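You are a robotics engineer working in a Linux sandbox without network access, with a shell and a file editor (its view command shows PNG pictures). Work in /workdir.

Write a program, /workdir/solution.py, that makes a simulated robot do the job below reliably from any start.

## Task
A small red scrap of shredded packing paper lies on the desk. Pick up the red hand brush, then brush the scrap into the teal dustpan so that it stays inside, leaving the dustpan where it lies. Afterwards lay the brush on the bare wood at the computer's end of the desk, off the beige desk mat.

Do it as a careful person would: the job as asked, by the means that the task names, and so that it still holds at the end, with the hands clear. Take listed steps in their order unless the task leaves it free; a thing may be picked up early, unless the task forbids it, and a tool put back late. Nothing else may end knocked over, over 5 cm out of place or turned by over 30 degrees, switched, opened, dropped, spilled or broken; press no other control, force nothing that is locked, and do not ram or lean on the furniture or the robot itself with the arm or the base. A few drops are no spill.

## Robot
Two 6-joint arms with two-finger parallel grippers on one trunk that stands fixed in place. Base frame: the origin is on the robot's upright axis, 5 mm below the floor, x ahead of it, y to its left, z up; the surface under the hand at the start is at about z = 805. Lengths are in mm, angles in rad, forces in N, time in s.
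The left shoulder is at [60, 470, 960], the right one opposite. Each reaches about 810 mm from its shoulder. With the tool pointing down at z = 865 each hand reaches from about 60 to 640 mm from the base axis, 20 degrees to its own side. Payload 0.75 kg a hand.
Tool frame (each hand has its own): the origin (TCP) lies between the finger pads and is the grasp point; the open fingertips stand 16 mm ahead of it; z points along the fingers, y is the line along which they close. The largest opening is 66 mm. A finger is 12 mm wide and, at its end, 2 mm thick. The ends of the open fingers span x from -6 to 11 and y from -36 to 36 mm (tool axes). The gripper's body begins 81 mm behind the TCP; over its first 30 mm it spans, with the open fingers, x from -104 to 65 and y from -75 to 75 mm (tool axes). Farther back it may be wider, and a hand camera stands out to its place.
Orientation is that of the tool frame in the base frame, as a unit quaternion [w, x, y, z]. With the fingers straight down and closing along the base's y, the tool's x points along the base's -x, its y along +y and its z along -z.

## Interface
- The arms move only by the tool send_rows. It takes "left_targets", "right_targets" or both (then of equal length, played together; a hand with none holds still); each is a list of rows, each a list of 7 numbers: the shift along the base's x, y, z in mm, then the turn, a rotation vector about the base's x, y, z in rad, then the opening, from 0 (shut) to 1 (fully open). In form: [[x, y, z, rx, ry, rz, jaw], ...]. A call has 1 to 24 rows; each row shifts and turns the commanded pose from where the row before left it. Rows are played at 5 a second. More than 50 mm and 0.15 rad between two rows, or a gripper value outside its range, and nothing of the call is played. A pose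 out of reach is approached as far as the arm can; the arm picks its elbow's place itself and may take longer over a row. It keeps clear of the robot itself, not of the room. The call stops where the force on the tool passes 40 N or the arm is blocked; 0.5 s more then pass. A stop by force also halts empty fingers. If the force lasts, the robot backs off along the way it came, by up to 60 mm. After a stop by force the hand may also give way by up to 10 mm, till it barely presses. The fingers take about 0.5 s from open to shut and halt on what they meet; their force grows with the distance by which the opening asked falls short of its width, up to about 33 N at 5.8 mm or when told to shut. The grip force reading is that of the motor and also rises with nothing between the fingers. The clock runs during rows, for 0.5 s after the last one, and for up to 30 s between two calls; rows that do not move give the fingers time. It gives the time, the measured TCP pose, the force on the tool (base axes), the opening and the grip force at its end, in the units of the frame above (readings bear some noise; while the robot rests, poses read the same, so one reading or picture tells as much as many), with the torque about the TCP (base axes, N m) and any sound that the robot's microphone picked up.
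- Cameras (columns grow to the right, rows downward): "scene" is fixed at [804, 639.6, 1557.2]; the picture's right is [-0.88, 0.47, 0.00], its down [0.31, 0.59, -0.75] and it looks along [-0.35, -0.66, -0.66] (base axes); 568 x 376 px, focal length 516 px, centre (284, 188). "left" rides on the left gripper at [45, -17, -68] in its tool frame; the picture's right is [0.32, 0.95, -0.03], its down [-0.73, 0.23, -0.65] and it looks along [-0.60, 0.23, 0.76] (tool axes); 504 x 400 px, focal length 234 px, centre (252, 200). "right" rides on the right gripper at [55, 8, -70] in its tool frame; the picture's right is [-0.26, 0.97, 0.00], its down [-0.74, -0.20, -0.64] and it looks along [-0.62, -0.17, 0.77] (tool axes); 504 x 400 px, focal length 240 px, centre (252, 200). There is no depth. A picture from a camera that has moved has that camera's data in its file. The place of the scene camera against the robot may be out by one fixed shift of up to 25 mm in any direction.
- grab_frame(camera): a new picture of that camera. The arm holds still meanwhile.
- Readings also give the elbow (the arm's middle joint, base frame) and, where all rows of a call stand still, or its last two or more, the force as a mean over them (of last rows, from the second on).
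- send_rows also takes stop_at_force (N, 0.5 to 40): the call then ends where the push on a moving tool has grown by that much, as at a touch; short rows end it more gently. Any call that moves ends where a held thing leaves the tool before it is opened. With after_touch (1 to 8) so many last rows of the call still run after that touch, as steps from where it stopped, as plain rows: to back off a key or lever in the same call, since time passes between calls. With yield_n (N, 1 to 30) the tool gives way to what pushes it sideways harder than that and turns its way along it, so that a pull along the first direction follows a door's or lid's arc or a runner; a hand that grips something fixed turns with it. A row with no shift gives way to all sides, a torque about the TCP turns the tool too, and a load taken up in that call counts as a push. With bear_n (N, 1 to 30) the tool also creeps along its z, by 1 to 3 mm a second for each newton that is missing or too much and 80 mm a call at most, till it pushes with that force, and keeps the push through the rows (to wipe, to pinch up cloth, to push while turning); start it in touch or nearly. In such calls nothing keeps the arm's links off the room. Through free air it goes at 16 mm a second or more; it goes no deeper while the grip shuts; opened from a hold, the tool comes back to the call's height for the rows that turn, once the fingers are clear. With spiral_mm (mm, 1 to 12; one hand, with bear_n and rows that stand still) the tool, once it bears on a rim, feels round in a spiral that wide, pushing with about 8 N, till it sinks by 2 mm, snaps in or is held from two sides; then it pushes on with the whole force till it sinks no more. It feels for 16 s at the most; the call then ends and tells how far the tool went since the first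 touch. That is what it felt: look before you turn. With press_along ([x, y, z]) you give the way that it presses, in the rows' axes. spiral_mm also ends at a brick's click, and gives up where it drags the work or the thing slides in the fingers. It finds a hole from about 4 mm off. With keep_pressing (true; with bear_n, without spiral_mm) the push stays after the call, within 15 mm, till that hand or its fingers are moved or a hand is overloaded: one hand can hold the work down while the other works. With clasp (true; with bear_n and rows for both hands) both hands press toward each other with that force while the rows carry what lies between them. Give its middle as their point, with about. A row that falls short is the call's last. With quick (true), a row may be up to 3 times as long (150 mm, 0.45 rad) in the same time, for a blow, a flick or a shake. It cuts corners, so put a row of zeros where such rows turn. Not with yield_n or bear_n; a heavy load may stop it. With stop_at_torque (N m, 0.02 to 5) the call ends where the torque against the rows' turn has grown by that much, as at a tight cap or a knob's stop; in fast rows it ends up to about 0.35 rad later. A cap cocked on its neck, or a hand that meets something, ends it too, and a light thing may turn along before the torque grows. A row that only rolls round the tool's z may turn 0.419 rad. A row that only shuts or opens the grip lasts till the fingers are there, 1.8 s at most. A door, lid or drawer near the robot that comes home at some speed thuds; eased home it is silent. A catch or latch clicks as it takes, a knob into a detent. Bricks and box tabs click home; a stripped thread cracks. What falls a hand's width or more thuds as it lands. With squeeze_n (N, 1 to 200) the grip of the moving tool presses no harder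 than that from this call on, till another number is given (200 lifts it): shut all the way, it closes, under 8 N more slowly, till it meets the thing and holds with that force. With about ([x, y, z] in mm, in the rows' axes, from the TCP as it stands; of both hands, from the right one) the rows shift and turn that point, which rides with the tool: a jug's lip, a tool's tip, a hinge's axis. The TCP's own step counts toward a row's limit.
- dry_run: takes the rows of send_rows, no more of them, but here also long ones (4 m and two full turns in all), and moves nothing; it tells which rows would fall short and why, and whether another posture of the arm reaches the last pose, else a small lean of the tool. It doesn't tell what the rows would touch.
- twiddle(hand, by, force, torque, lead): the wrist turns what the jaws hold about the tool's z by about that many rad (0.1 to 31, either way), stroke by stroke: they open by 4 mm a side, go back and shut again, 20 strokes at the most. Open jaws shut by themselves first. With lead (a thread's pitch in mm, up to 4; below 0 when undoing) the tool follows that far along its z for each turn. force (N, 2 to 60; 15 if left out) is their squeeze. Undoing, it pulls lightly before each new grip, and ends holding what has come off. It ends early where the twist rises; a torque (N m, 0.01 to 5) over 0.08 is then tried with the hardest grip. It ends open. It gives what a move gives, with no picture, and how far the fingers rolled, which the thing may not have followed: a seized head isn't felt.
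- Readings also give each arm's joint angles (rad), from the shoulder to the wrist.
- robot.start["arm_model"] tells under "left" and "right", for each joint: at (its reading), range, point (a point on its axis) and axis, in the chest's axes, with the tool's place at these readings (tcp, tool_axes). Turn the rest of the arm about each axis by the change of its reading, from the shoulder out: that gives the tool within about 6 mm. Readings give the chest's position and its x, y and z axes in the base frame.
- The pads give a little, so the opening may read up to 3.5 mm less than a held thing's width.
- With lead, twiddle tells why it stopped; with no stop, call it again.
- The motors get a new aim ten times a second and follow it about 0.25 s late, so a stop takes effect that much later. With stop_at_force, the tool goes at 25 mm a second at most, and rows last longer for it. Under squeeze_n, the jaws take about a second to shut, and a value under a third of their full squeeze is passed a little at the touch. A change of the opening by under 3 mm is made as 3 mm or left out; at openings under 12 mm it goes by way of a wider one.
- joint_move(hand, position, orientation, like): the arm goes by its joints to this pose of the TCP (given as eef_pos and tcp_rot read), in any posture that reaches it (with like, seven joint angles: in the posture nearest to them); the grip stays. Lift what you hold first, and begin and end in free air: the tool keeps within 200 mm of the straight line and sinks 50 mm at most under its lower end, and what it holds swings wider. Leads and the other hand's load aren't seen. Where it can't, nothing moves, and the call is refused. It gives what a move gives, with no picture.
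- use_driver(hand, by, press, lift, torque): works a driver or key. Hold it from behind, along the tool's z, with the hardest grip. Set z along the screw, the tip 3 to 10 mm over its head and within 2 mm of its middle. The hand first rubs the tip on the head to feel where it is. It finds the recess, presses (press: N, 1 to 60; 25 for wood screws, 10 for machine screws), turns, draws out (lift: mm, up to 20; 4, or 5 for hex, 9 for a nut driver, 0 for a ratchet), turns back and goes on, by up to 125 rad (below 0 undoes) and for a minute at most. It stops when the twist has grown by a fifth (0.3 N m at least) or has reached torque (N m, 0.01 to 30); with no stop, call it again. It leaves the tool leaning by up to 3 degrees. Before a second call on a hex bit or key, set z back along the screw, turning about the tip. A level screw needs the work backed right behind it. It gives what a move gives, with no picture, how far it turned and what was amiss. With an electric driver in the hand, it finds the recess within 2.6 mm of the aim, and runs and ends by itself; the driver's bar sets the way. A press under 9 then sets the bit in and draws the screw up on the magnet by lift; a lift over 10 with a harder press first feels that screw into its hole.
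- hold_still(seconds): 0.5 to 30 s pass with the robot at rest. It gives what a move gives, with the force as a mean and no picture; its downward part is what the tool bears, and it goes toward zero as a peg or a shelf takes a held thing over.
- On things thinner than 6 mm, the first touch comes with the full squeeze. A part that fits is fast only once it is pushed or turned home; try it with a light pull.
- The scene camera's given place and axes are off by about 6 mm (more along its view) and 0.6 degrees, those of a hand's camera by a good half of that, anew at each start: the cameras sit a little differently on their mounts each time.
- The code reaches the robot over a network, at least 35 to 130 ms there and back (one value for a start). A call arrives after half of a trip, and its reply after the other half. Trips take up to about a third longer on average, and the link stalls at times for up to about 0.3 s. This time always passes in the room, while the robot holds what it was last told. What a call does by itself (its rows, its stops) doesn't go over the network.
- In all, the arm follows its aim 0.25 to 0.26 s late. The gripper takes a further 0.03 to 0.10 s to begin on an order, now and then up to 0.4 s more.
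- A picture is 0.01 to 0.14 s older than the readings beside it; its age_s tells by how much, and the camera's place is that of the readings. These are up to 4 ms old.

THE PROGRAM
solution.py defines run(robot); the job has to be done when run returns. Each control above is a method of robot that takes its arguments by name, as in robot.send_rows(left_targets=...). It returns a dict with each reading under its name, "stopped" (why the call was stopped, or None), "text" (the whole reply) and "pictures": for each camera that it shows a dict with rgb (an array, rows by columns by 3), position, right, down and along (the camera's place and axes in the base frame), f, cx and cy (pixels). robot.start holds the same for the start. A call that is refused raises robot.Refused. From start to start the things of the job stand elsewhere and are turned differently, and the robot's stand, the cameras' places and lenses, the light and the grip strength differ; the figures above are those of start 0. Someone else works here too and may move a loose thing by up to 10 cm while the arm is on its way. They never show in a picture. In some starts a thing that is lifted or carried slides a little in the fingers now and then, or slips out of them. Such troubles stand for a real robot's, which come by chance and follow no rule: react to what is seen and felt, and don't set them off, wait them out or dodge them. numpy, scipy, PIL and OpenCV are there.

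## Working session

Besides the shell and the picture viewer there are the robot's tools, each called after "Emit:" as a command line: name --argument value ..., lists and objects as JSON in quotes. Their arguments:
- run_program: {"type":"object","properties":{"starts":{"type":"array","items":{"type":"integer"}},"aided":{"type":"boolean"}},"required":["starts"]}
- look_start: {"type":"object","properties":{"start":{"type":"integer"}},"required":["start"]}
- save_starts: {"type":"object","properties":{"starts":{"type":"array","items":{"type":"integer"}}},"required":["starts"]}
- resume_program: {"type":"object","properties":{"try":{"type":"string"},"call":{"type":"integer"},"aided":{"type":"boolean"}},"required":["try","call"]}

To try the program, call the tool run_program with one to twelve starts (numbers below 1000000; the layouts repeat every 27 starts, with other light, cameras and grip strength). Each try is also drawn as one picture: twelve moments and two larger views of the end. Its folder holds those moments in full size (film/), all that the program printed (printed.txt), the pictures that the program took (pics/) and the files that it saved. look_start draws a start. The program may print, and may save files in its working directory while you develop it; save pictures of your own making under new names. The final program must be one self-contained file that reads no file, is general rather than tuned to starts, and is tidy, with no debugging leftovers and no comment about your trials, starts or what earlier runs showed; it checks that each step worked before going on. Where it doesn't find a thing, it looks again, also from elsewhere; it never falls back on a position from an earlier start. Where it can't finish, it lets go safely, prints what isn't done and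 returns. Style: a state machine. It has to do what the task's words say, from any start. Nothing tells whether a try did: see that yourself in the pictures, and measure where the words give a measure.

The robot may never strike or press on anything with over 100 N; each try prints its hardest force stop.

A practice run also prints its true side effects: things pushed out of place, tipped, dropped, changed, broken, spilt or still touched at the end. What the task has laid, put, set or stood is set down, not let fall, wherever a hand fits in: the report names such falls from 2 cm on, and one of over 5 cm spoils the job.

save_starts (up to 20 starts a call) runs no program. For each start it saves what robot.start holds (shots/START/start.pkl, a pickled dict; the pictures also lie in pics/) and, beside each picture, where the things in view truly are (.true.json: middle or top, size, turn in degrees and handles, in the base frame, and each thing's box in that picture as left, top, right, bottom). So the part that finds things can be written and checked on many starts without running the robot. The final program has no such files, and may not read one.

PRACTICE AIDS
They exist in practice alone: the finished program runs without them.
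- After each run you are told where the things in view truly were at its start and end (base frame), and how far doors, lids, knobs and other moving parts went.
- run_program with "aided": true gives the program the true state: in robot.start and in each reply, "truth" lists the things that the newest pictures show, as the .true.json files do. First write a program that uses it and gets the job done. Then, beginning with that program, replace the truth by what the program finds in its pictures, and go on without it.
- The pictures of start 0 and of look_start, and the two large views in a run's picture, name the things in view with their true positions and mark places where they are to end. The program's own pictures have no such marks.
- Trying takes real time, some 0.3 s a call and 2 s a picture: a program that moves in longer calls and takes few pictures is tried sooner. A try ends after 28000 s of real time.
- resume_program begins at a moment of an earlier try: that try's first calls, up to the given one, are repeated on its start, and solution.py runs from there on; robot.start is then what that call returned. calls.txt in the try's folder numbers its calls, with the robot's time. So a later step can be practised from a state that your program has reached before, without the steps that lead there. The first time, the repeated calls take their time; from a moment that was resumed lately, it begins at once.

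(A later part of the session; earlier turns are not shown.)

```bash
cd /workdir && wc -l src/*.py && cat src/00_head.py src/10_arm.py
```

```text
   89 src/00_head.py
   90 src/10_arm.py
  159 src/20_view.py
  314 src/30_world.py
  368 src/40_plan.py
  438 src/50_job.py
 1458 total
"""Brush a scrap of paper into a dustpan, then lay the brush on the bare wood.

The left hand works the brush and the right hand carries the camera that watches it.
Held by the end of its handle, the brush hinges between the finger pads, so its front
bristles stay on the desk under their own weight. Every picture of the dustpan and the
brush also refines the calibration of the arms and cameras. Lengths are in mm; angles
are in rad, except for those of the brush and of the plans, which are in degrees.
"""
import heapq
import itertools
from dataclasses import dataclass

import cv2
import numpy as np
from scipy import ndimage
from scipy.spatial.transform import Rotation


class Trouble(Exception):
    """A step did not work."""


# ---------------------------------------------------------------- geometry

DOWN = np.diag([-1.0, 1.0, -1.0])


def frame(rotation, position):
    out = np.tile(np.eye(4), (*np.shape(rotation)[:-2], 1, 1))
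    out[..., :3, :3], out[..., :3, 3] = rotation, position
    return out


def nudge(step):
    """The frame of a shift and a rotation vector."""
    return frame(cv2.Rodrigues(np.array(step[3:], float))[0], step[:3])


def turn_of(rotation):
    return Rotation.from_matrix(rotation).as_rotvec()


def difference(goal, start):
    """The shift and turn, in base axes, that lead from one frame to another."""
    return np.r_[goal[:3, 3] - start[:3, 3], turn_of(goal[:3, :3] @ start[:3, :3].T)]


def advance(start, step):
    return frame(nudge(step)[:3, :3] @ start[:3, :3], start[:3, 3] + step[:3])


def raised(pose, height):
    return frame(pose[:3, :3], pose[:3, 3] + [0, 0, height])


def apply(pose, points):
    return np.asarray(points) @ np.swapaxes(pose[..., :3, :3], -1, -2) + (pose[:3, 3] if pose.ndim == 2 else pose[:, None, :3, 3])


def spin(degrees, axis, toward):
    """Rotations that turn one axis toward another."""
    out = np.tile(np.eye(3), (*np.shape(degrees), 1, 1))
    cosine, sine = np.cos(np.radians(degrees)), np.sin(np.radians(degrees))
    out[..., axis, axis] = out[..., toward, toward] = cosine
    out[..., toward, axis], out[..., axis, toward] = sine, -sine
    return out


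def attitude(heading, pitch=0.0, lean=0.0):
    """Rotations by a heading, then a lean about that heading, then a nose-down pitch."""
    return spin(heading, 0, 1) @ spin(lean, 1, 2) @ spin(pitch, 2, 0)


def direction(degrees):
    return np.stack([np.cos(np.radians(degrees)), np.sin(np.radians(degrees))], -1)


def bearing(vector):
    return np.degrees(np.arctan2(vector[1], vector[0]))


def wrap(degrees):
    return (degrees + 180) % 360 - 180


def length(vectors):
    return np.linalg.norm(vectors, axis=-1)


# ---------------------------------------------------------------- arms

class Arm:
    """One arm's kinematics and its motion, with an allowance for the joints' friction."""

    JOINTS = [0, 1, 3, 4, 5, 6]
    PLAY = np.array([0.003, 0.021, 0.009, 0.006, 0.007, 0.003])
    WRIST = 200.0

    def __init__(self, robot, hand):
        self.robot, self.hand = robot, hand
        model = robot.start["arm_model"][hand]
        chest = np.array(robot.start["chest position"])
        self.zero = np.array(model["at"])[self.JOINTS]
        self.limits = np.array(model["range"])[self.JOINTS]
        self.points = np.array(model["point"])[self.JOINTS] + chest
        axes = np.array(model["axis"])[self.JOINTS]
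        self.axes = axes / length(axes)[:, None]
        tool_axes = Rotation.from_matrix(np.array(model["tool_axes"]).T).as_matrix()
        self.tool = frame(tool_axes, model["tcp"] + chest)
        self.shoulder = self.points[1]
        self.bias = np.zeros(6)
        self.trend = np.zeros(6)
        self.jaw = 1.0
        self.read(robot.start)
        self.command = self.home = self.measured
        self.aim = self.joints

    def read(self, reply):
        w, x, y, z = reply[self.hand + "_tcp_rot"]
        rotation = Rotation.from_quat([x, y, z, w]).as_matrix()
        self.measured = frame(rotation, reply[self.hand + "_eef_pos"])
        angles = np.array(reply[self.hand + "_joint angles"])[self.JOINTS]
        self.joints = self.inverse(self.measured, angles)[0]
        self.width = reply[self.hand + "_grip_width"]

    def links(self, joints):
        poses = [np.eye(4)]
        for axis, point, angle in zip(self.axes, self.points, joints - self.zero):
            rotation = cv2.Rodrigues(axis * angle)[0]
            poses.append(poses[-1] @ frame(rotation, point - rotation @ point))
        return poses

    def forward(self, joints):
        return self.links(joints)[-1] @ self.tool

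    def inverse(self, goal, joints):
        """The joint angles near the given ones that reach a pose, and the remaining error."""
        weight = np.repeat([1.0, self.WRIST], 3)
        for _ in range(60):
            links = self.links(joints)
            pose = links[-1] @ self.tool
            error = difference(goal, pose) * weight
            if length(error) < 0.01:
                break
            axes = np.array([link[:3, :3] @ axis for link, axis in zip(links, self.axes)])
            points = np.array([apply(link, point) for link, point in zip(links, self.points)])
            slope = np.hstack([np.cross(axes, pose[:3, 3] - points), axes]) * weight
            step = np.linalg.solve(slope @ slope.T + 4 * np.eye(6), slope @ error)
            joints = np.clip(joints + step / max(1, np.abs(step).max() / 0.3), *self.limits.T)
        return joints, length(error)

    def send(self, rows, quick=False):
        for first in range(0, len(rows), 24):
            batch = [[*map(float, row), self.jaw] for row in rows[first:first + 24]]
            reply = self.robot.send_rows(**{self.hand + "_targets": batch}, quick=quick)
            self.read(reply)
            trouble = reply["stopped"] or next((key for key in reply if "out of reach" in key), None)
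            if trouble:
                self.command, self.aim = self.measured, self.joints
                raise Trouble(trouble)

    def follow(self, path, quick=False):
        """Run through joint angles, and learn from where the joints come to rest."""
        rows = []
        for joints in path:
            self.trend = np.clip(self.trend + (joints - self.aim) / 0.001, -1, 1)
            command = self.forward(joints + self.bias + self.PLAY * self.trend)
            step = difference(command, self.command)
            parts = int(max(length(step[:3]) / 49, length(step[3:]) / 0.149) / (3 if quick else 1)) + 1
            rows += [step / parts] * parts
            self.command, self.aim = command, joints
        self.send(rows, quick)
        self.bias -= 0.5 * np.clip(self.joints - self.aim, -0.04, 0.04)

    def set_jaw(self, opening):
        self.jaw = float(opening)
        self.send(np.zeros((3, 6)))
```

```bash
cd /workdir && cat src/20_view.py src/30_world.py
```

```text
# ---------------------------------------------------------------- pictures

def loft(sections, chamfer):
    """The corners of a convex part, from its sections (x, half width, bottom, top)."""
    flat = 1 - chamfer
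    ring = {(a * y, b * z) for y, z in ((1, flat), (flat, 1)) for a in (-1, 1) for b in (-1, 1)}
    return np.array([[x, y * half, (low + high + z * (high - low)) / 2]
                     for x, half, low, high in sections for y, z in sorted(ring)], float)


# The dustpan's origin is the middle of its lip, and x leads into it.
# The brush's origin, its tip, is the front edge of its bristles, and x leads ahead.
SHAPES = {
    "pan": [("teal", loft([(3, 122, 0, 2), (161, 122, 0, 47), (215, 122, 0, 48)], 0)),
            ("teal", loft([(206, 12, 32, 52), (333, 10, 44, 62), (341, 3, 52, 54)], 0.55)),
            ("dark", loft([(0, 121, 1, 1.5), (45, 121, 6, 7)], 0))],
    "brush": [("red", loft([(2, 13, 46, 59), (-35, 17, 45, 60), (-156, 17.5, 46, 58)], 0.3)),
              ("red", loft([(-133, 11.5, 48, 68), (-265, 10, 55, 78), (-278, 5, 63, 71)], 0.5))],
}
TUFTS = [("straw", loft([(6, 22, 0, 48), (-156, 22, 0, 48)], 0))]


class View:
    """A picture of a hand's camera, split into the colours that matter."""

    def __init__(self, hand, picture, arms):
        self.hand = hand
        self.joints = {name: arm.joints for name, arm in arms.items()}
        axes = np.array([picture["right"], picture["down"], picture["along"]]).T
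        self.mount = np.linalg.inv(arms[hand].measured) @ frame(Rotation.from_matrix(axes).as_matrix(), picture["position"])
        self.focal = picture["f"]
        self.centre = np.array([picture["cx"], picture["cy"]]) - 0.5
        rgb = cv2.GaussianBlur(np.asarray(picture["rgb"], np.float32), (0, 0), 0.7)
        value = rgb.max(2)
        grey = (value < 0.45 * np.percentile(value, 85)) & (np.ptp(rgb, axis=2) < 0.25 * value)
        if grey.sum() > 2000:
            cast = rgb[grey].mean(0)
            rgb *= cast.mean() / cast
        self.rgb = rgb
        self.white = np.percentile(rgb.max(2), 85)
        logs = np.log(rgb + 8)
        self.red, self.yellow = logs[..., 0] - logs[..., 1], logs[..., 1] - logs[..., 2]
        self.masks = {
            "teal": (self.red < -0.16) & (self.yellow > -0.1 + 0.2 * self.red),
            "red": self.red - 0.5 * np.maximum(self.yellow, 0) > 0.36,
            "dark": (rgb.max(2) < 0.52 * self.white) & (np.abs(self.red) < 0.16),
        }
        self.outlines = {colour: self.outline(mask) for colour, mask in self.masks.items()}

    def project(self, points):
        """The pixels of points in the camera's frame."""
        return self.centre + self.focal * points[..., :2] / np.maximum(points[..., 2:], 10)

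    def on_plane(self, camera, pixels, height):
        """Where the rays through pixels meet a level plane."""
        flat = (np.asarray(pixels, float) - self.centre) / self.focal
        rays = flat @ camera[:3, :2].T + camera[:3, 2]
        return camera[:2, 3] + rays[..., :2] * (height - camera[2, 3]) / np.minimum(rays[..., 2:], -0.05)

    @staticmethod
    def sample(image, pixels):
        pixels = pixels.astype(np.float32)
        return cv2.remap(image.astype(np.float32), pixels[..., 0], pixels[..., 1], cv2.INTER_LINEAR)

    def outline(self, mask):
        """Points and outward normals where a mask borders on something bright."""
        contours = cv2.findContours(mask.astype(np.uint8), cv2.RETR_LIST, cv2.CHAIN_APPROX_NONE)[0]
        kept = [contour[::2, 0] for contour in contours if len(contour) > 50]
        if not kept:
            return np.zeros((0, 2)), np.zeros((0, 2))
        points = np.vstack(kept)
        slope = np.stack(np.gradient(cv2.GaussianBlur(mask.astype(np.float32), (0, 0), 1.5))[::-1], -1)
        normals = -slope[points[:, 1], points[:, 0]]
        normals /= length(normals)[:, None] + 1e-6
        offsets = np.linspace(-2, 3, 11)
        profile = self.sample(self.rgb, points[:, None] + offsets[:, None] * normals[:, None])
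        inner, outer = profile[:, :1], profile[:, -1:]
        contrast = ((outer - inner) ** 2).sum(2)
        share = np.clip(((profile - inner) * (outer - inner)).sum(2) / (contrast + 1), 0, 1)
        points = points + normals * (3.25 - 0.5 * share.sum(1))[:, None]
        clear = (outer.max((1, 2)) > 0.52 * self.white) & (contrast[:, 0] > (0.2 * self.white) ** 2)
        return points[clear], normals[clear]

    def silhouette(self, shape, pose):
        image = np.zeros(self.red.shape, np.uint8)
        for _, corners in shape:
            cv2.fillConvexPoly(image, cv2.convexHull(self.project(apply(pose, corners)).round().astype(np.int32)), 1)
        return image

    def hide(self, shape, pose, colours):
        """Forget the outlines of these colours where a shape stands before them."""
        zone = cv2.dilate(self.silhouette(shape, pose), np.ones((15, 15), np.uint8))
        for colour in colours:
            points, normals = self.outlines[colour]
            kept = self.sample(zone, points[None])[0] == 0 if len(points) else []
            self.outlines[colour] = points[kept], normals[kept]

    def match(self, shape, colour, pose):
        """Pair each outline point with the nearest edge of a shape that faces the same way.

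        Gives the distances to those edges, their parts across the edges, and how those
        parts change with a step of the shape.
        """
        points, normals = self.outlines[colour]
        hulls = [corners[cv2.convexHull(self.project(apply(pose, corners)).astype(np.float32),
                                        returnPoints=False)[:, 0]]
                 for part_colour, corners in shape if part_colour == colour]
        starts = apply(pose, np.vstack(hulls))
        ends = apply(pose, np.vstack([np.roll(hull, -1, 0) for hull in hulls]))
        edges = self.project(ends) - self.project(starts)
        outward = edges[:, ::-1] * [1, -1] / (length(edges)[:, None] + 1e-6)
        offset = points[:, None] - self.project(starts)
        along = np.clip((offset * edges).sum(2) / (length(edges) ** 2 + 1e-6), 0, 1)
        distance = length(offset - along[..., None] * edges) + 1e3 * (normals @ outward.T < 0.8)
        each, nearest = np.arange(len(points)), distance.argmin(1)
        starts, ends, outward = starts[nearest], ends[nearest], outward[nearest]
        share = along[each, nearest, None]
        share = share * starts[:, 2:] / (share * starts[:, 2:] + (1 - share) * ends[:, 2:])
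        spots = starts + share * (ends - starts)
        depth = np.maximum(spots[:, 2:], 10)
        pull = (np.c_[outward, -(outward * spots[:, :2] / depth).sum(1)] * self.focal / depth) @ pose[:3, :3]
        slope = np.c_[pull, np.cross(apply(np.linalg.inv(pose), spots), pull)]
        return distance[each, nearest], (offset[each, nearest] * outward).sum(1), slope

    def fit(self, shape, pose, spread):
        """Fit a shape to the outlines, from a pose in the camera's frame with that covariance."""
        step, stiffness = np.zeros(6), np.linalg.inv(spread)
        colour = shape[0][0]
        for gate in (45, 35, 25, 18, 12, 8, 6, 4, 3, 3):
            information, force = np.zeros((6, 6)), -stiffness @ step
            for each in {part[0] for part in shape} if gate <= 6 else [colour]:
                distance, error, slope = self.match(shape, each, pose @ nudge(step))
                weight = np.maximum(1 - (distance / gate) ** 2, 0) ** 2 / max(2.0, gate / 3) ** 2
                information += slope.T * weight @ slope
                force += slope.T * weight @ error
            step = step + np.linalg.solve(information + stiffness, force)
        pose = pose @ nudge(step)
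        hits = (self.match(shape, colour, pose)[0] < 2).sum()
        zone = cv2.dilate(self.silhouette(shape, pose), np.ones((25, 25), np.uint8))
        nearby = self.sample(zone, self.outlines[colour][0][None]).sum() if hits else 1
        hull = cv2.convexHull(self.project(apply(pose, np.vstack([part[1] for part in shape]))).astype(np.float32))
        return Fit(step, information, hits, hits / max(nearby, 1), 2.2 * hits / cv2.arcLength(hull, True),
                   np.sqrt(step @ stiffness @ step))


@dataclass
class Fit:
    step: np.ndarray
    information: np.ndarray
    hits: int           # outline points that lie on the shape
    agreement: float    # their share of the outline points round about
    coverage: float     # the share of the shape's outline that they cover
    surprise: float     # the step, in standard deviations

    @property
    def good(self):
        return self.hits >= 30 and self.agreement > 0.6 and self.surprise < 7


# ---------------------------------------------------------------- what is known

def pan_floor(local):
    """The height of the dustpan's ramp and floor at points of its own frame."""
    depth, across = local[..., 0], local[..., 1]
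    return np.where(depth < 45, depth * 0.17, 5.0) * ((depth > 0) & (depth < 215) & (np.abs(across) < 122))


def crosses_lip(before, after):
    return (before[..., 0] < 4) & (after[..., 0] > 4) & (np.abs(after[..., 1]) < 122)


def pan_room(local, height):
    """How far points are from the dustpan's walls and handle, or how deep in them. Height above them counts double."""
    depth, across, height = (np.asarray(part, np.float32) for part in (local[..., 0], np.abs(local[..., 1]), height))
    room = np.inf
    for first, last, inner, outer, top in ((0, 215, 119, 123, np.clip(0.29 * depth + 1, 2, 48)),
                                           (196, 215, 0, 123, 48), (206, 342, 0, 12, 62)):
        beside = np.sqrt((depth - np.clip(depth, first, last)) ** 2 + (across - np.clip(across, inner, outer)) ** 2)
        room = np.minimum(room, np.where((beside < 5) & (height < top), height - top, np.maximum(beside, 2 * (height - top))))
    return room


@dataclass
class Edge:
    """A straight border of the bare wood."""

    inward: np.ndarray
    offset: float

    def room(self, points):
        return points[..., :2] @ self.inward - self.offset


@dataclass
class Scrap:
    place: np.ndarray
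    half: np.ndarray    # from its middle to one end
    rim: float = 2.5
    contrast: float = 0.0

    @property
    def plain(self):
        """Whether it was seen whole and beyond doubt."""
        return length(self.half) > 9 and self.contrast > 0.23

    def extent(self, way):
        return np.abs(way @ self.half) + self.rim


class World:
    """A Kalman filter over the errors of arms and cameras and the places of things."""

    SPREADS = {
        "left": [0.02, 0.012, 0.012, 0.04, 0.04, 0.03], "left camera": [3.5] * 3 + [0.006] * 3,
        "right": [0.02, 0.012, 0.012, 0.04, 0.04, 0.03], "right camera": [3.5] * 3 + [0.006] * 3,
        "shake": [0.7] * 3 + [0.002] * 3,       # of a single picture
        "desk": [12],                           # height
        "pan": [30, 30, 10],                    # x, y, heading
        "brush": [30, 30, 10, 1.5],             # x, y, heading, height over the desk
        "grip": [4, 1.5, 3, 1.0, 2.0],          # the TCP in the brush's frame, its skew and lean
        "rise": [3],                            # of the held brush's tip over the desk
    }
    WOOD_WIDTH = 435    # from the mat to the end of the desk
    OVERHANG = 35       # of the shelf, over the foot of what stands at the back

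    def __init__(self, arms):
        self.arms = arms
        ends = np.cumsum([len(spread) for spread in self.SPREADS.values()])
        self.index = {name: slice(end - len(spread), end) for (name, spread), end in zip(self.SPREADS.items(), ends)}
        self.state, self.covariance = np.zeros(ends[-1]), np.zeros((ends[-1], ends[-1]))
        for name in self.SPREADS:
            self.reset(name, 0)
        self.reset("desk", 802)
        self.known = set()
        self.held = False
        self.front = self.mat = self.back = self.flank = self.shelf = self.end = None

    def __getitem__(self, name):
        return self.state[self.index[name]]

    def reset(self, name, value):
        block = self.index[name]
        self.state[block] = value
        self.covariance[block] = self.covariance[:, block] = 0
        self.loosen(name, self.SPREADS[name])

    def loosen(self, name, spread):
        self.covariance[self.index[name], self.index[name]] += np.diag(np.square(spread))

    @property
    def desk(self):
        return self["desk"][0]

    def tool(self, hand, joints):
        return self.arms[hand].forward(joints + self[hand])

    def camera(self, view):
        tool = self.tool(view.hand, view.joints[view.hand])
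        return tool @ view.mount @ nudge(self[view.hand + " camera"] + self["shake"])

    def in_pan(self, points):
        x, y, heading = self["pan"]
        (cosine, sine), ahead, left = direction(heading), points[..., 0] - x, points[..., 1] - y
        return np.stack([cosine * ahead + sine * left, cosine * left - sine * ahead], -1)

    def from_pan(self, local):
        x, y, heading = self["pan"]
        return np.asarray(local) @ direction([heading, heading + 90]) + [x, y]

    def lip(self):
        return self.from_pan([[0, -122], [0, 122]])

    def wood_room(self, points):
        return np.min([edge.room(points) for edge in (self.front, self.mat, self.back, self.end)], 0)

    def box_room(self, points):
        """How far points are from the box at the back, beside which the wood goes on for a way."""
        before, beside = self.back.room(points), self.flank.room(points)
        room = np.where(np.minimum(before, beside) > 0, np.hypot(before, beside), np.maximum(before, beside))
        return np.minimum(room, before + 70)

    def floor(self, points):
        return np.maximum(pan_floor(self.in_pan(points)), 3.0 * (self.mat.room(points) < 0))

    def plate_room(self, points):
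        """How far points, given with their heights over the desk, are from the plate that carries the arms."""
        return np.maximum(points[..., 0] - 180, points[..., 2] + self.desk - 836)

    def skew(self):
        return attitude(self["grip"][3], 0, self["grip"][4])

    def held_brush(self, joints):
        """The pose of the brush that hinges in the left hand with its tip on the desk."""
        tool = self.tool("left", joints)
        axes, lever = tool[:3, :3] @ DOWN, self.skew() @ self["grip"][:3]
        up = axes[2]
        cosine, sine = up[0] * lever[0] + up[2] * lever[2], up[0] * lever[2] - up[2] * lever[0]
        height = tool[2, 3] - self.desk - self["rise"][0] - up[1] * lever[1]
        swing = np.arctan2(sine, cosine) - np.arccos(np.clip(height / np.hypot(sine, cosine), -1, 1))
        rotation = axes @ attitude(0, np.degrees(swing)) @ self.skew()
        return frame(rotation, tool[:3, 3] - rotation @ self["grip"][:3])

    def pose(self, thing, view=None):
        if thing == "brush" and self.held:
            return self.held_brush(view.joints["left"] if view else self.arms["left"].joints)
        x, y, heading, *height = self[thing]
        return frame(attitude(heading), [x, y, self.desk + sum(height)])

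    def relative(self, thing, view):
        return np.linalg.inv(self.camera(view)) @ self.pose(thing, view)

    def measure(self, thing, view):
        """Fit a thing near its expected place. Gives the fit and the estimate that would follow."""
        pose = self.relative(thing, view)
        back = np.linalg.inv(pose)
        slope = np.zeros((6, len(self.state)))
        for k in range(len(self.state)):
            self.state[k] += 1e-4
            slope[:, k] = difference(back @ self.relative(thing, view), np.eye(4)) / 1e-4
            self.state[k] -= 1e-4
        wobble = [0.5, 0.5, 0.5, 0.02, 0.006, 0.004] if thing == "brush" else [0.5] * 3 + [0.002] * 3
        spread = slope @ self.covariance @ slope.T + np.diag(np.square(wobble))
        fit = view.fit(SHAPES[thing], pose, spread)
        gain = self.covariance @ slope.T @ np.linalg.inv(spread)
        learnt = spread - np.linalg.inv(np.linalg.inv(spread) + fit.information)
        return fit, (self.state + gain @ fit.step, self.covariance - gain @ learnt @ gain.T)

    def guesses(self, thing, view):
        """Places on the desk at which a thing would best cover the patches of its colour."""
        shape, camera = SHAPES[thing], self.camera(view)
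        mask, back = view.masks[shape[0][0]], np.linalg.inv(camera)
        worth = np.where(mask, 1.0, np.where(view.masks["dark"], -0.05, -0.7)).astype(np.float32)
        middle = np.vstack([part[1] for part in shape[:2]]).mean(0) * [0.6 if thing == "pan" else 0.8, 0, 0.8]
        _, _, stats, centres = cv2.connectedComponentsWithStats(mask.astype(np.uint8))
        places = view.on_plane(camera, centres, self.desk + middle[2])
        patches = [k for k in np.argsort(-stats[:, 4]) if k and stats[k, 4] > 200 and 200 < length(places[k]) < 850]
        ranked = []
        for k in patches[:2]:
            for heading in range(-180, 180, 15):
                rotation, tries = attitude(heading), []
                for shift in [(x, y, 0) for x in (-70, -35, 0, 35, 70) for y in ((-50, 0, 50) if thing == "pan" else (0,))]:
                    x, y = places[k] - (rotation @ (middle + shift))[:2]
                    cover = view.silhouette(shape, back @ frame(rotation, [x, y, self.desk]))
                    tries.append((float(np.vdot(worth, cover)), x, y, heading))
                ranked.append(max(tries))
        return [guess[1:] for guess in sorted(ranked, reverse=True)[:6] if guess[0] > 0]

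    def search(self, thing, view):
        """Look for a thing all over a picture. Gives the best sure fit, if any, and its estimate."""
        before, block, found = (self.state, self.covariance), self.index[thing], []
        last, guesses = self[thing][:3], self.guesses(thing, view)
        if guesses and thing in self.known:
            guesses += [last + [*70 * direction(way), 0] for way in range(0, 360, 60)] + [last]
        for guess in guesses:
            self.state, self.covariance = before[0].copy(), before[1].copy()
            self.reset(thing, guess if thing == "pan" else [*guess, 1.5])
            self[thing][:3] = self.measure(thing, view)[1][0][block][:3]
            fit, after = self.measure(thing, view)
            move = after[0][block][:3] - last
            near = thing in self.known and length(move[:2]) < 130 and abs(wrap(move[2])) < 35
            pinned = fit.hits >= 55 and np.diag(after[1])[block].max() < 5 ** 2
            if fit.good and fit.agreement > 0.85 and (fit.coverage > 0.4 or near and pinned):
                found.append((fit, after))
        self.state, self.covariance = before
        return max(found, key=lambda entry: entry[0].hits, default=(None, None))

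    def learn(self, view):
        """Take in a picture. Gives the things that it shows."""
        self.reset("shake", 0)
        for hand in self.arms:
            self.loosen(hand, [0.0005] * 6)
        if self.held:
            self.reset("rise", self.floor(self.pose("brush", view)[:2, 3]))
            self.loosen("grip", [0.7, 0.1, 0.4, 0.1, 0.3])
        seen = set()
        for thing in ("brush", "pan"):
            if thing == "pan" and "brush" in self.known:
                view.hide(SHAPES["brush"] + TUFTS, self.relative("brush", view), ("teal", "dark"))
            fit, after = self.measure(thing, view) if thing in self.known else (None, None)
            good = fit is not None and fit.good
            if not (good and fit.agreement > 0.9 and fit.surprise < 4.5 or thing == "brush" and self.held):
                rival, elsewhere = self.search(thing, view)
                if rival and (not good or rival.hits > 1.1 * fit.hits or rival.surprise < fit.surprise - 3):
                    good, after = True, elsewhere
            if good:
                self.state, self.covariance = after
                seen.add(thing)
        self.known |= seen
        return seen

    def wood_seen(self, view, places):
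        """How much like bare wood places of the desk look in a picture, and which of them it shows."""
        back = np.linalg.inv(self.camera(view))
        hidden = np.any([*view.masks.values(), view.silhouette(SHAPES["pan"], self.relative("pan", view))], 0)

        def at(image, points):
            spots = apply(back, np.concatenate([points, np.full(points.shape[:-1] + (1,), self.desk)], -1))
            return view.sample(image, view.project(spots)) * (spots[..., 2] > 50)

        ring = self.from_pan(direction(np.arange(0, 360, 2.0)) * [[[150]], [[170]], [[190]]] + [105, 0])
        warmth, hue = view.red + view.yellow, view.red - view.yellow
        usable = (at(~hidden, ring) > 0.99) & (at(warmth, ring) > 0.2)
        if usable.sum() < 20:
            return np.zeros((2, *places.shape[:-1]))
        wood = np.clip((warmth / np.median(at(warmth, ring)[usable]) - 0.55) / 0.25, 0, 1)
        wood *= np.clip(2 - np.abs(hue - np.median(at(hue, ring)[usable])) / 0.07, 0, 1)
        return at(wood * ~hidden, places), at(~hidden, places) + 0.15 * at(view.masks["dark"], places)

    def map_desk(self, views):
        """Find the desk's front edge, the mat's edge and the foot of what stands at the back."""
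        self.reset("shake", 0)
        middle, ticks = self.from_pan([105, 0]), np.arange(-450, 451, 2.0)
        places = middle + np.stack(np.meshgrid(ticks, ticks), -1)
        wood, shown = np.sum([self.wood_seen(view, places) for view in views], 0)
        wood = np.where(shown > 0.1, np.minimum(1.5 * wood / np.maximum(shown, 0.1), 1), np.nan)

        def best_edge(heading, nearest, farthest, span):
            inward, along = direction([heading, heading + 90])
            offsets = np.arange(-farthest - 8, -nearest + 8, 1.0)
            points = offsets[:, None, None] * inward + np.arange(*span, 3.0)[:, None] * along
            strip = ndimage.correlate1d(View.sample(wood, (points + 450) / 2), np.ones(7) / 7, axis=0)
            support = 3 * np.nansum(strip[8:] - strip[:-8], 1)
            return support.max(), Edge(inward, middle @ inward + offsets[4 + support.argmax()])

        corners = [(best_edge(heading, 100, 420, (-120, 330)), best_edge(heading - 90, 120, 420, (-250, 250)))
                   for heading in np.arange(-15, 15.1, 0.5)]
        front, mat = max(corners, key=lambda corner: corner[0][0] + corner[1][0])
        ahead = bearing(front[1].inward)
        back = max((best_edge(ahead + 180 + skew, 100, 400, (-170, 70)) for skew in range(-12, 13)),
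                   key=lambda edge: edge[0])
        if front[0] < 90 or mat[0] < 70 or back[0] < 40:
            return False
        self.front, self.mat, self.back = front[1], mat[1], back[1]
        foot = np.linalg.solve([self.mat.inward, self.back.inward], [self.mat.offset + 200, self.back.offset])
        self.shelf = Edge(-self.front.inward, -foot @ self.front.inward + self.OVERHANG)
        self.end = Edge(-self.mat.inward, -self.mat.offset - self.WOOD_WIDTH)
        support, flank = best_edge(bearing(self.back.inward) + 90, -130, 100, self.back.room(middle) + [8, 40])
        self.flank = flank if support > 15 else Edge(flank.inward, 1000)
        return True

    def scraps(self, view):
        """The specks of a picture that are redder than all around them, have a scrap's shape and lie on the desk."""
        camera = self.camera(view)
        redness = cv2.GaussianBlur(view.red - 0.5 * np.maximum(view.yellow, 0), (0, 0), 0.9)
        dark_red = redness - 0.3 * cv2.GaussianBlur(np.log(view.rgb[..., 1] + 8), (0, 0), 0.9)
        excess = cv2.morphologyEx(dark_red, cv2.MORPH_TOPHAT, cv2.getStructuringElement(cv2.MORPH_ELLIPSE, (13, 13)))
        labels, _ = ndimage.label(excess > 0.11, np.ones((3, 3)))
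        barred = cv2.dilate(view.silhouette(SHAPES["brush"], self.relative("brush", view)), np.ones((5, 5), np.uint8))
        barred = np.pad(barred[4:-4, 4:-4], 4, constant_values=1)
        grey = view.masks["dark"] | (view.red + view.yellow < 0.1) & ~view.masks["teal"]
        found = []
        for label in np.flatnonzero(np.bincount(labels.ravel()) >= 14)[1:]:
            speck = labels == label
            pixels = np.argwhere(speck & (excess > 0.35 * excess[speck].max()))[:, ::-1]
            height = self.desk + 2 + self.floor(view.on_plane(camera, pixels.mean(0), self.desk + 3))
            points = view.on_plane(camera, pixels, height)
            place = points.mean(0)
            on_desk = min(self.front.room(place) - 4, self.box_room(place) + 3, self.mat.room(place) + 120,
                          self.end.room(place) + 10) > 0
            if not on_desk or len(pixels) < 8 or barred[speck].mean() > 0.15:
                continue
            variances, axes = np.linalg.eigh(np.cov(points.T))
            width, size = np.sqrt(12 * np.abs(variances))
            distance = cv2.distanceTransform((~speck).astype(np.uint8), cv2.DIST_L2, 3)
            ring = (distance > 2) & (distance < 5)
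            stand_out = np.mean([image[speck].max() - np.percentile(image[ring], 90) for image in (redness, dark_red)])
            contrast = stand_out / (0.8 - min(np.median(redness[ring]), 0.1))
            # The ramp is the only grey ground; elsewhere a speck in grey is a slit in one of the hands.
            on_ramp = (np.abs(self.in_pan(place) - [22, 0]) < [32, 125]).all()
            if max(14, 1.6 * width) < size < 36 and contrast > 0.2 and (on_ramp or grey[ring].mean() < 0.6):
                found.append(Scrap(place, axes[:, 1] * size / 2, contrast=contrast))
        return found
```

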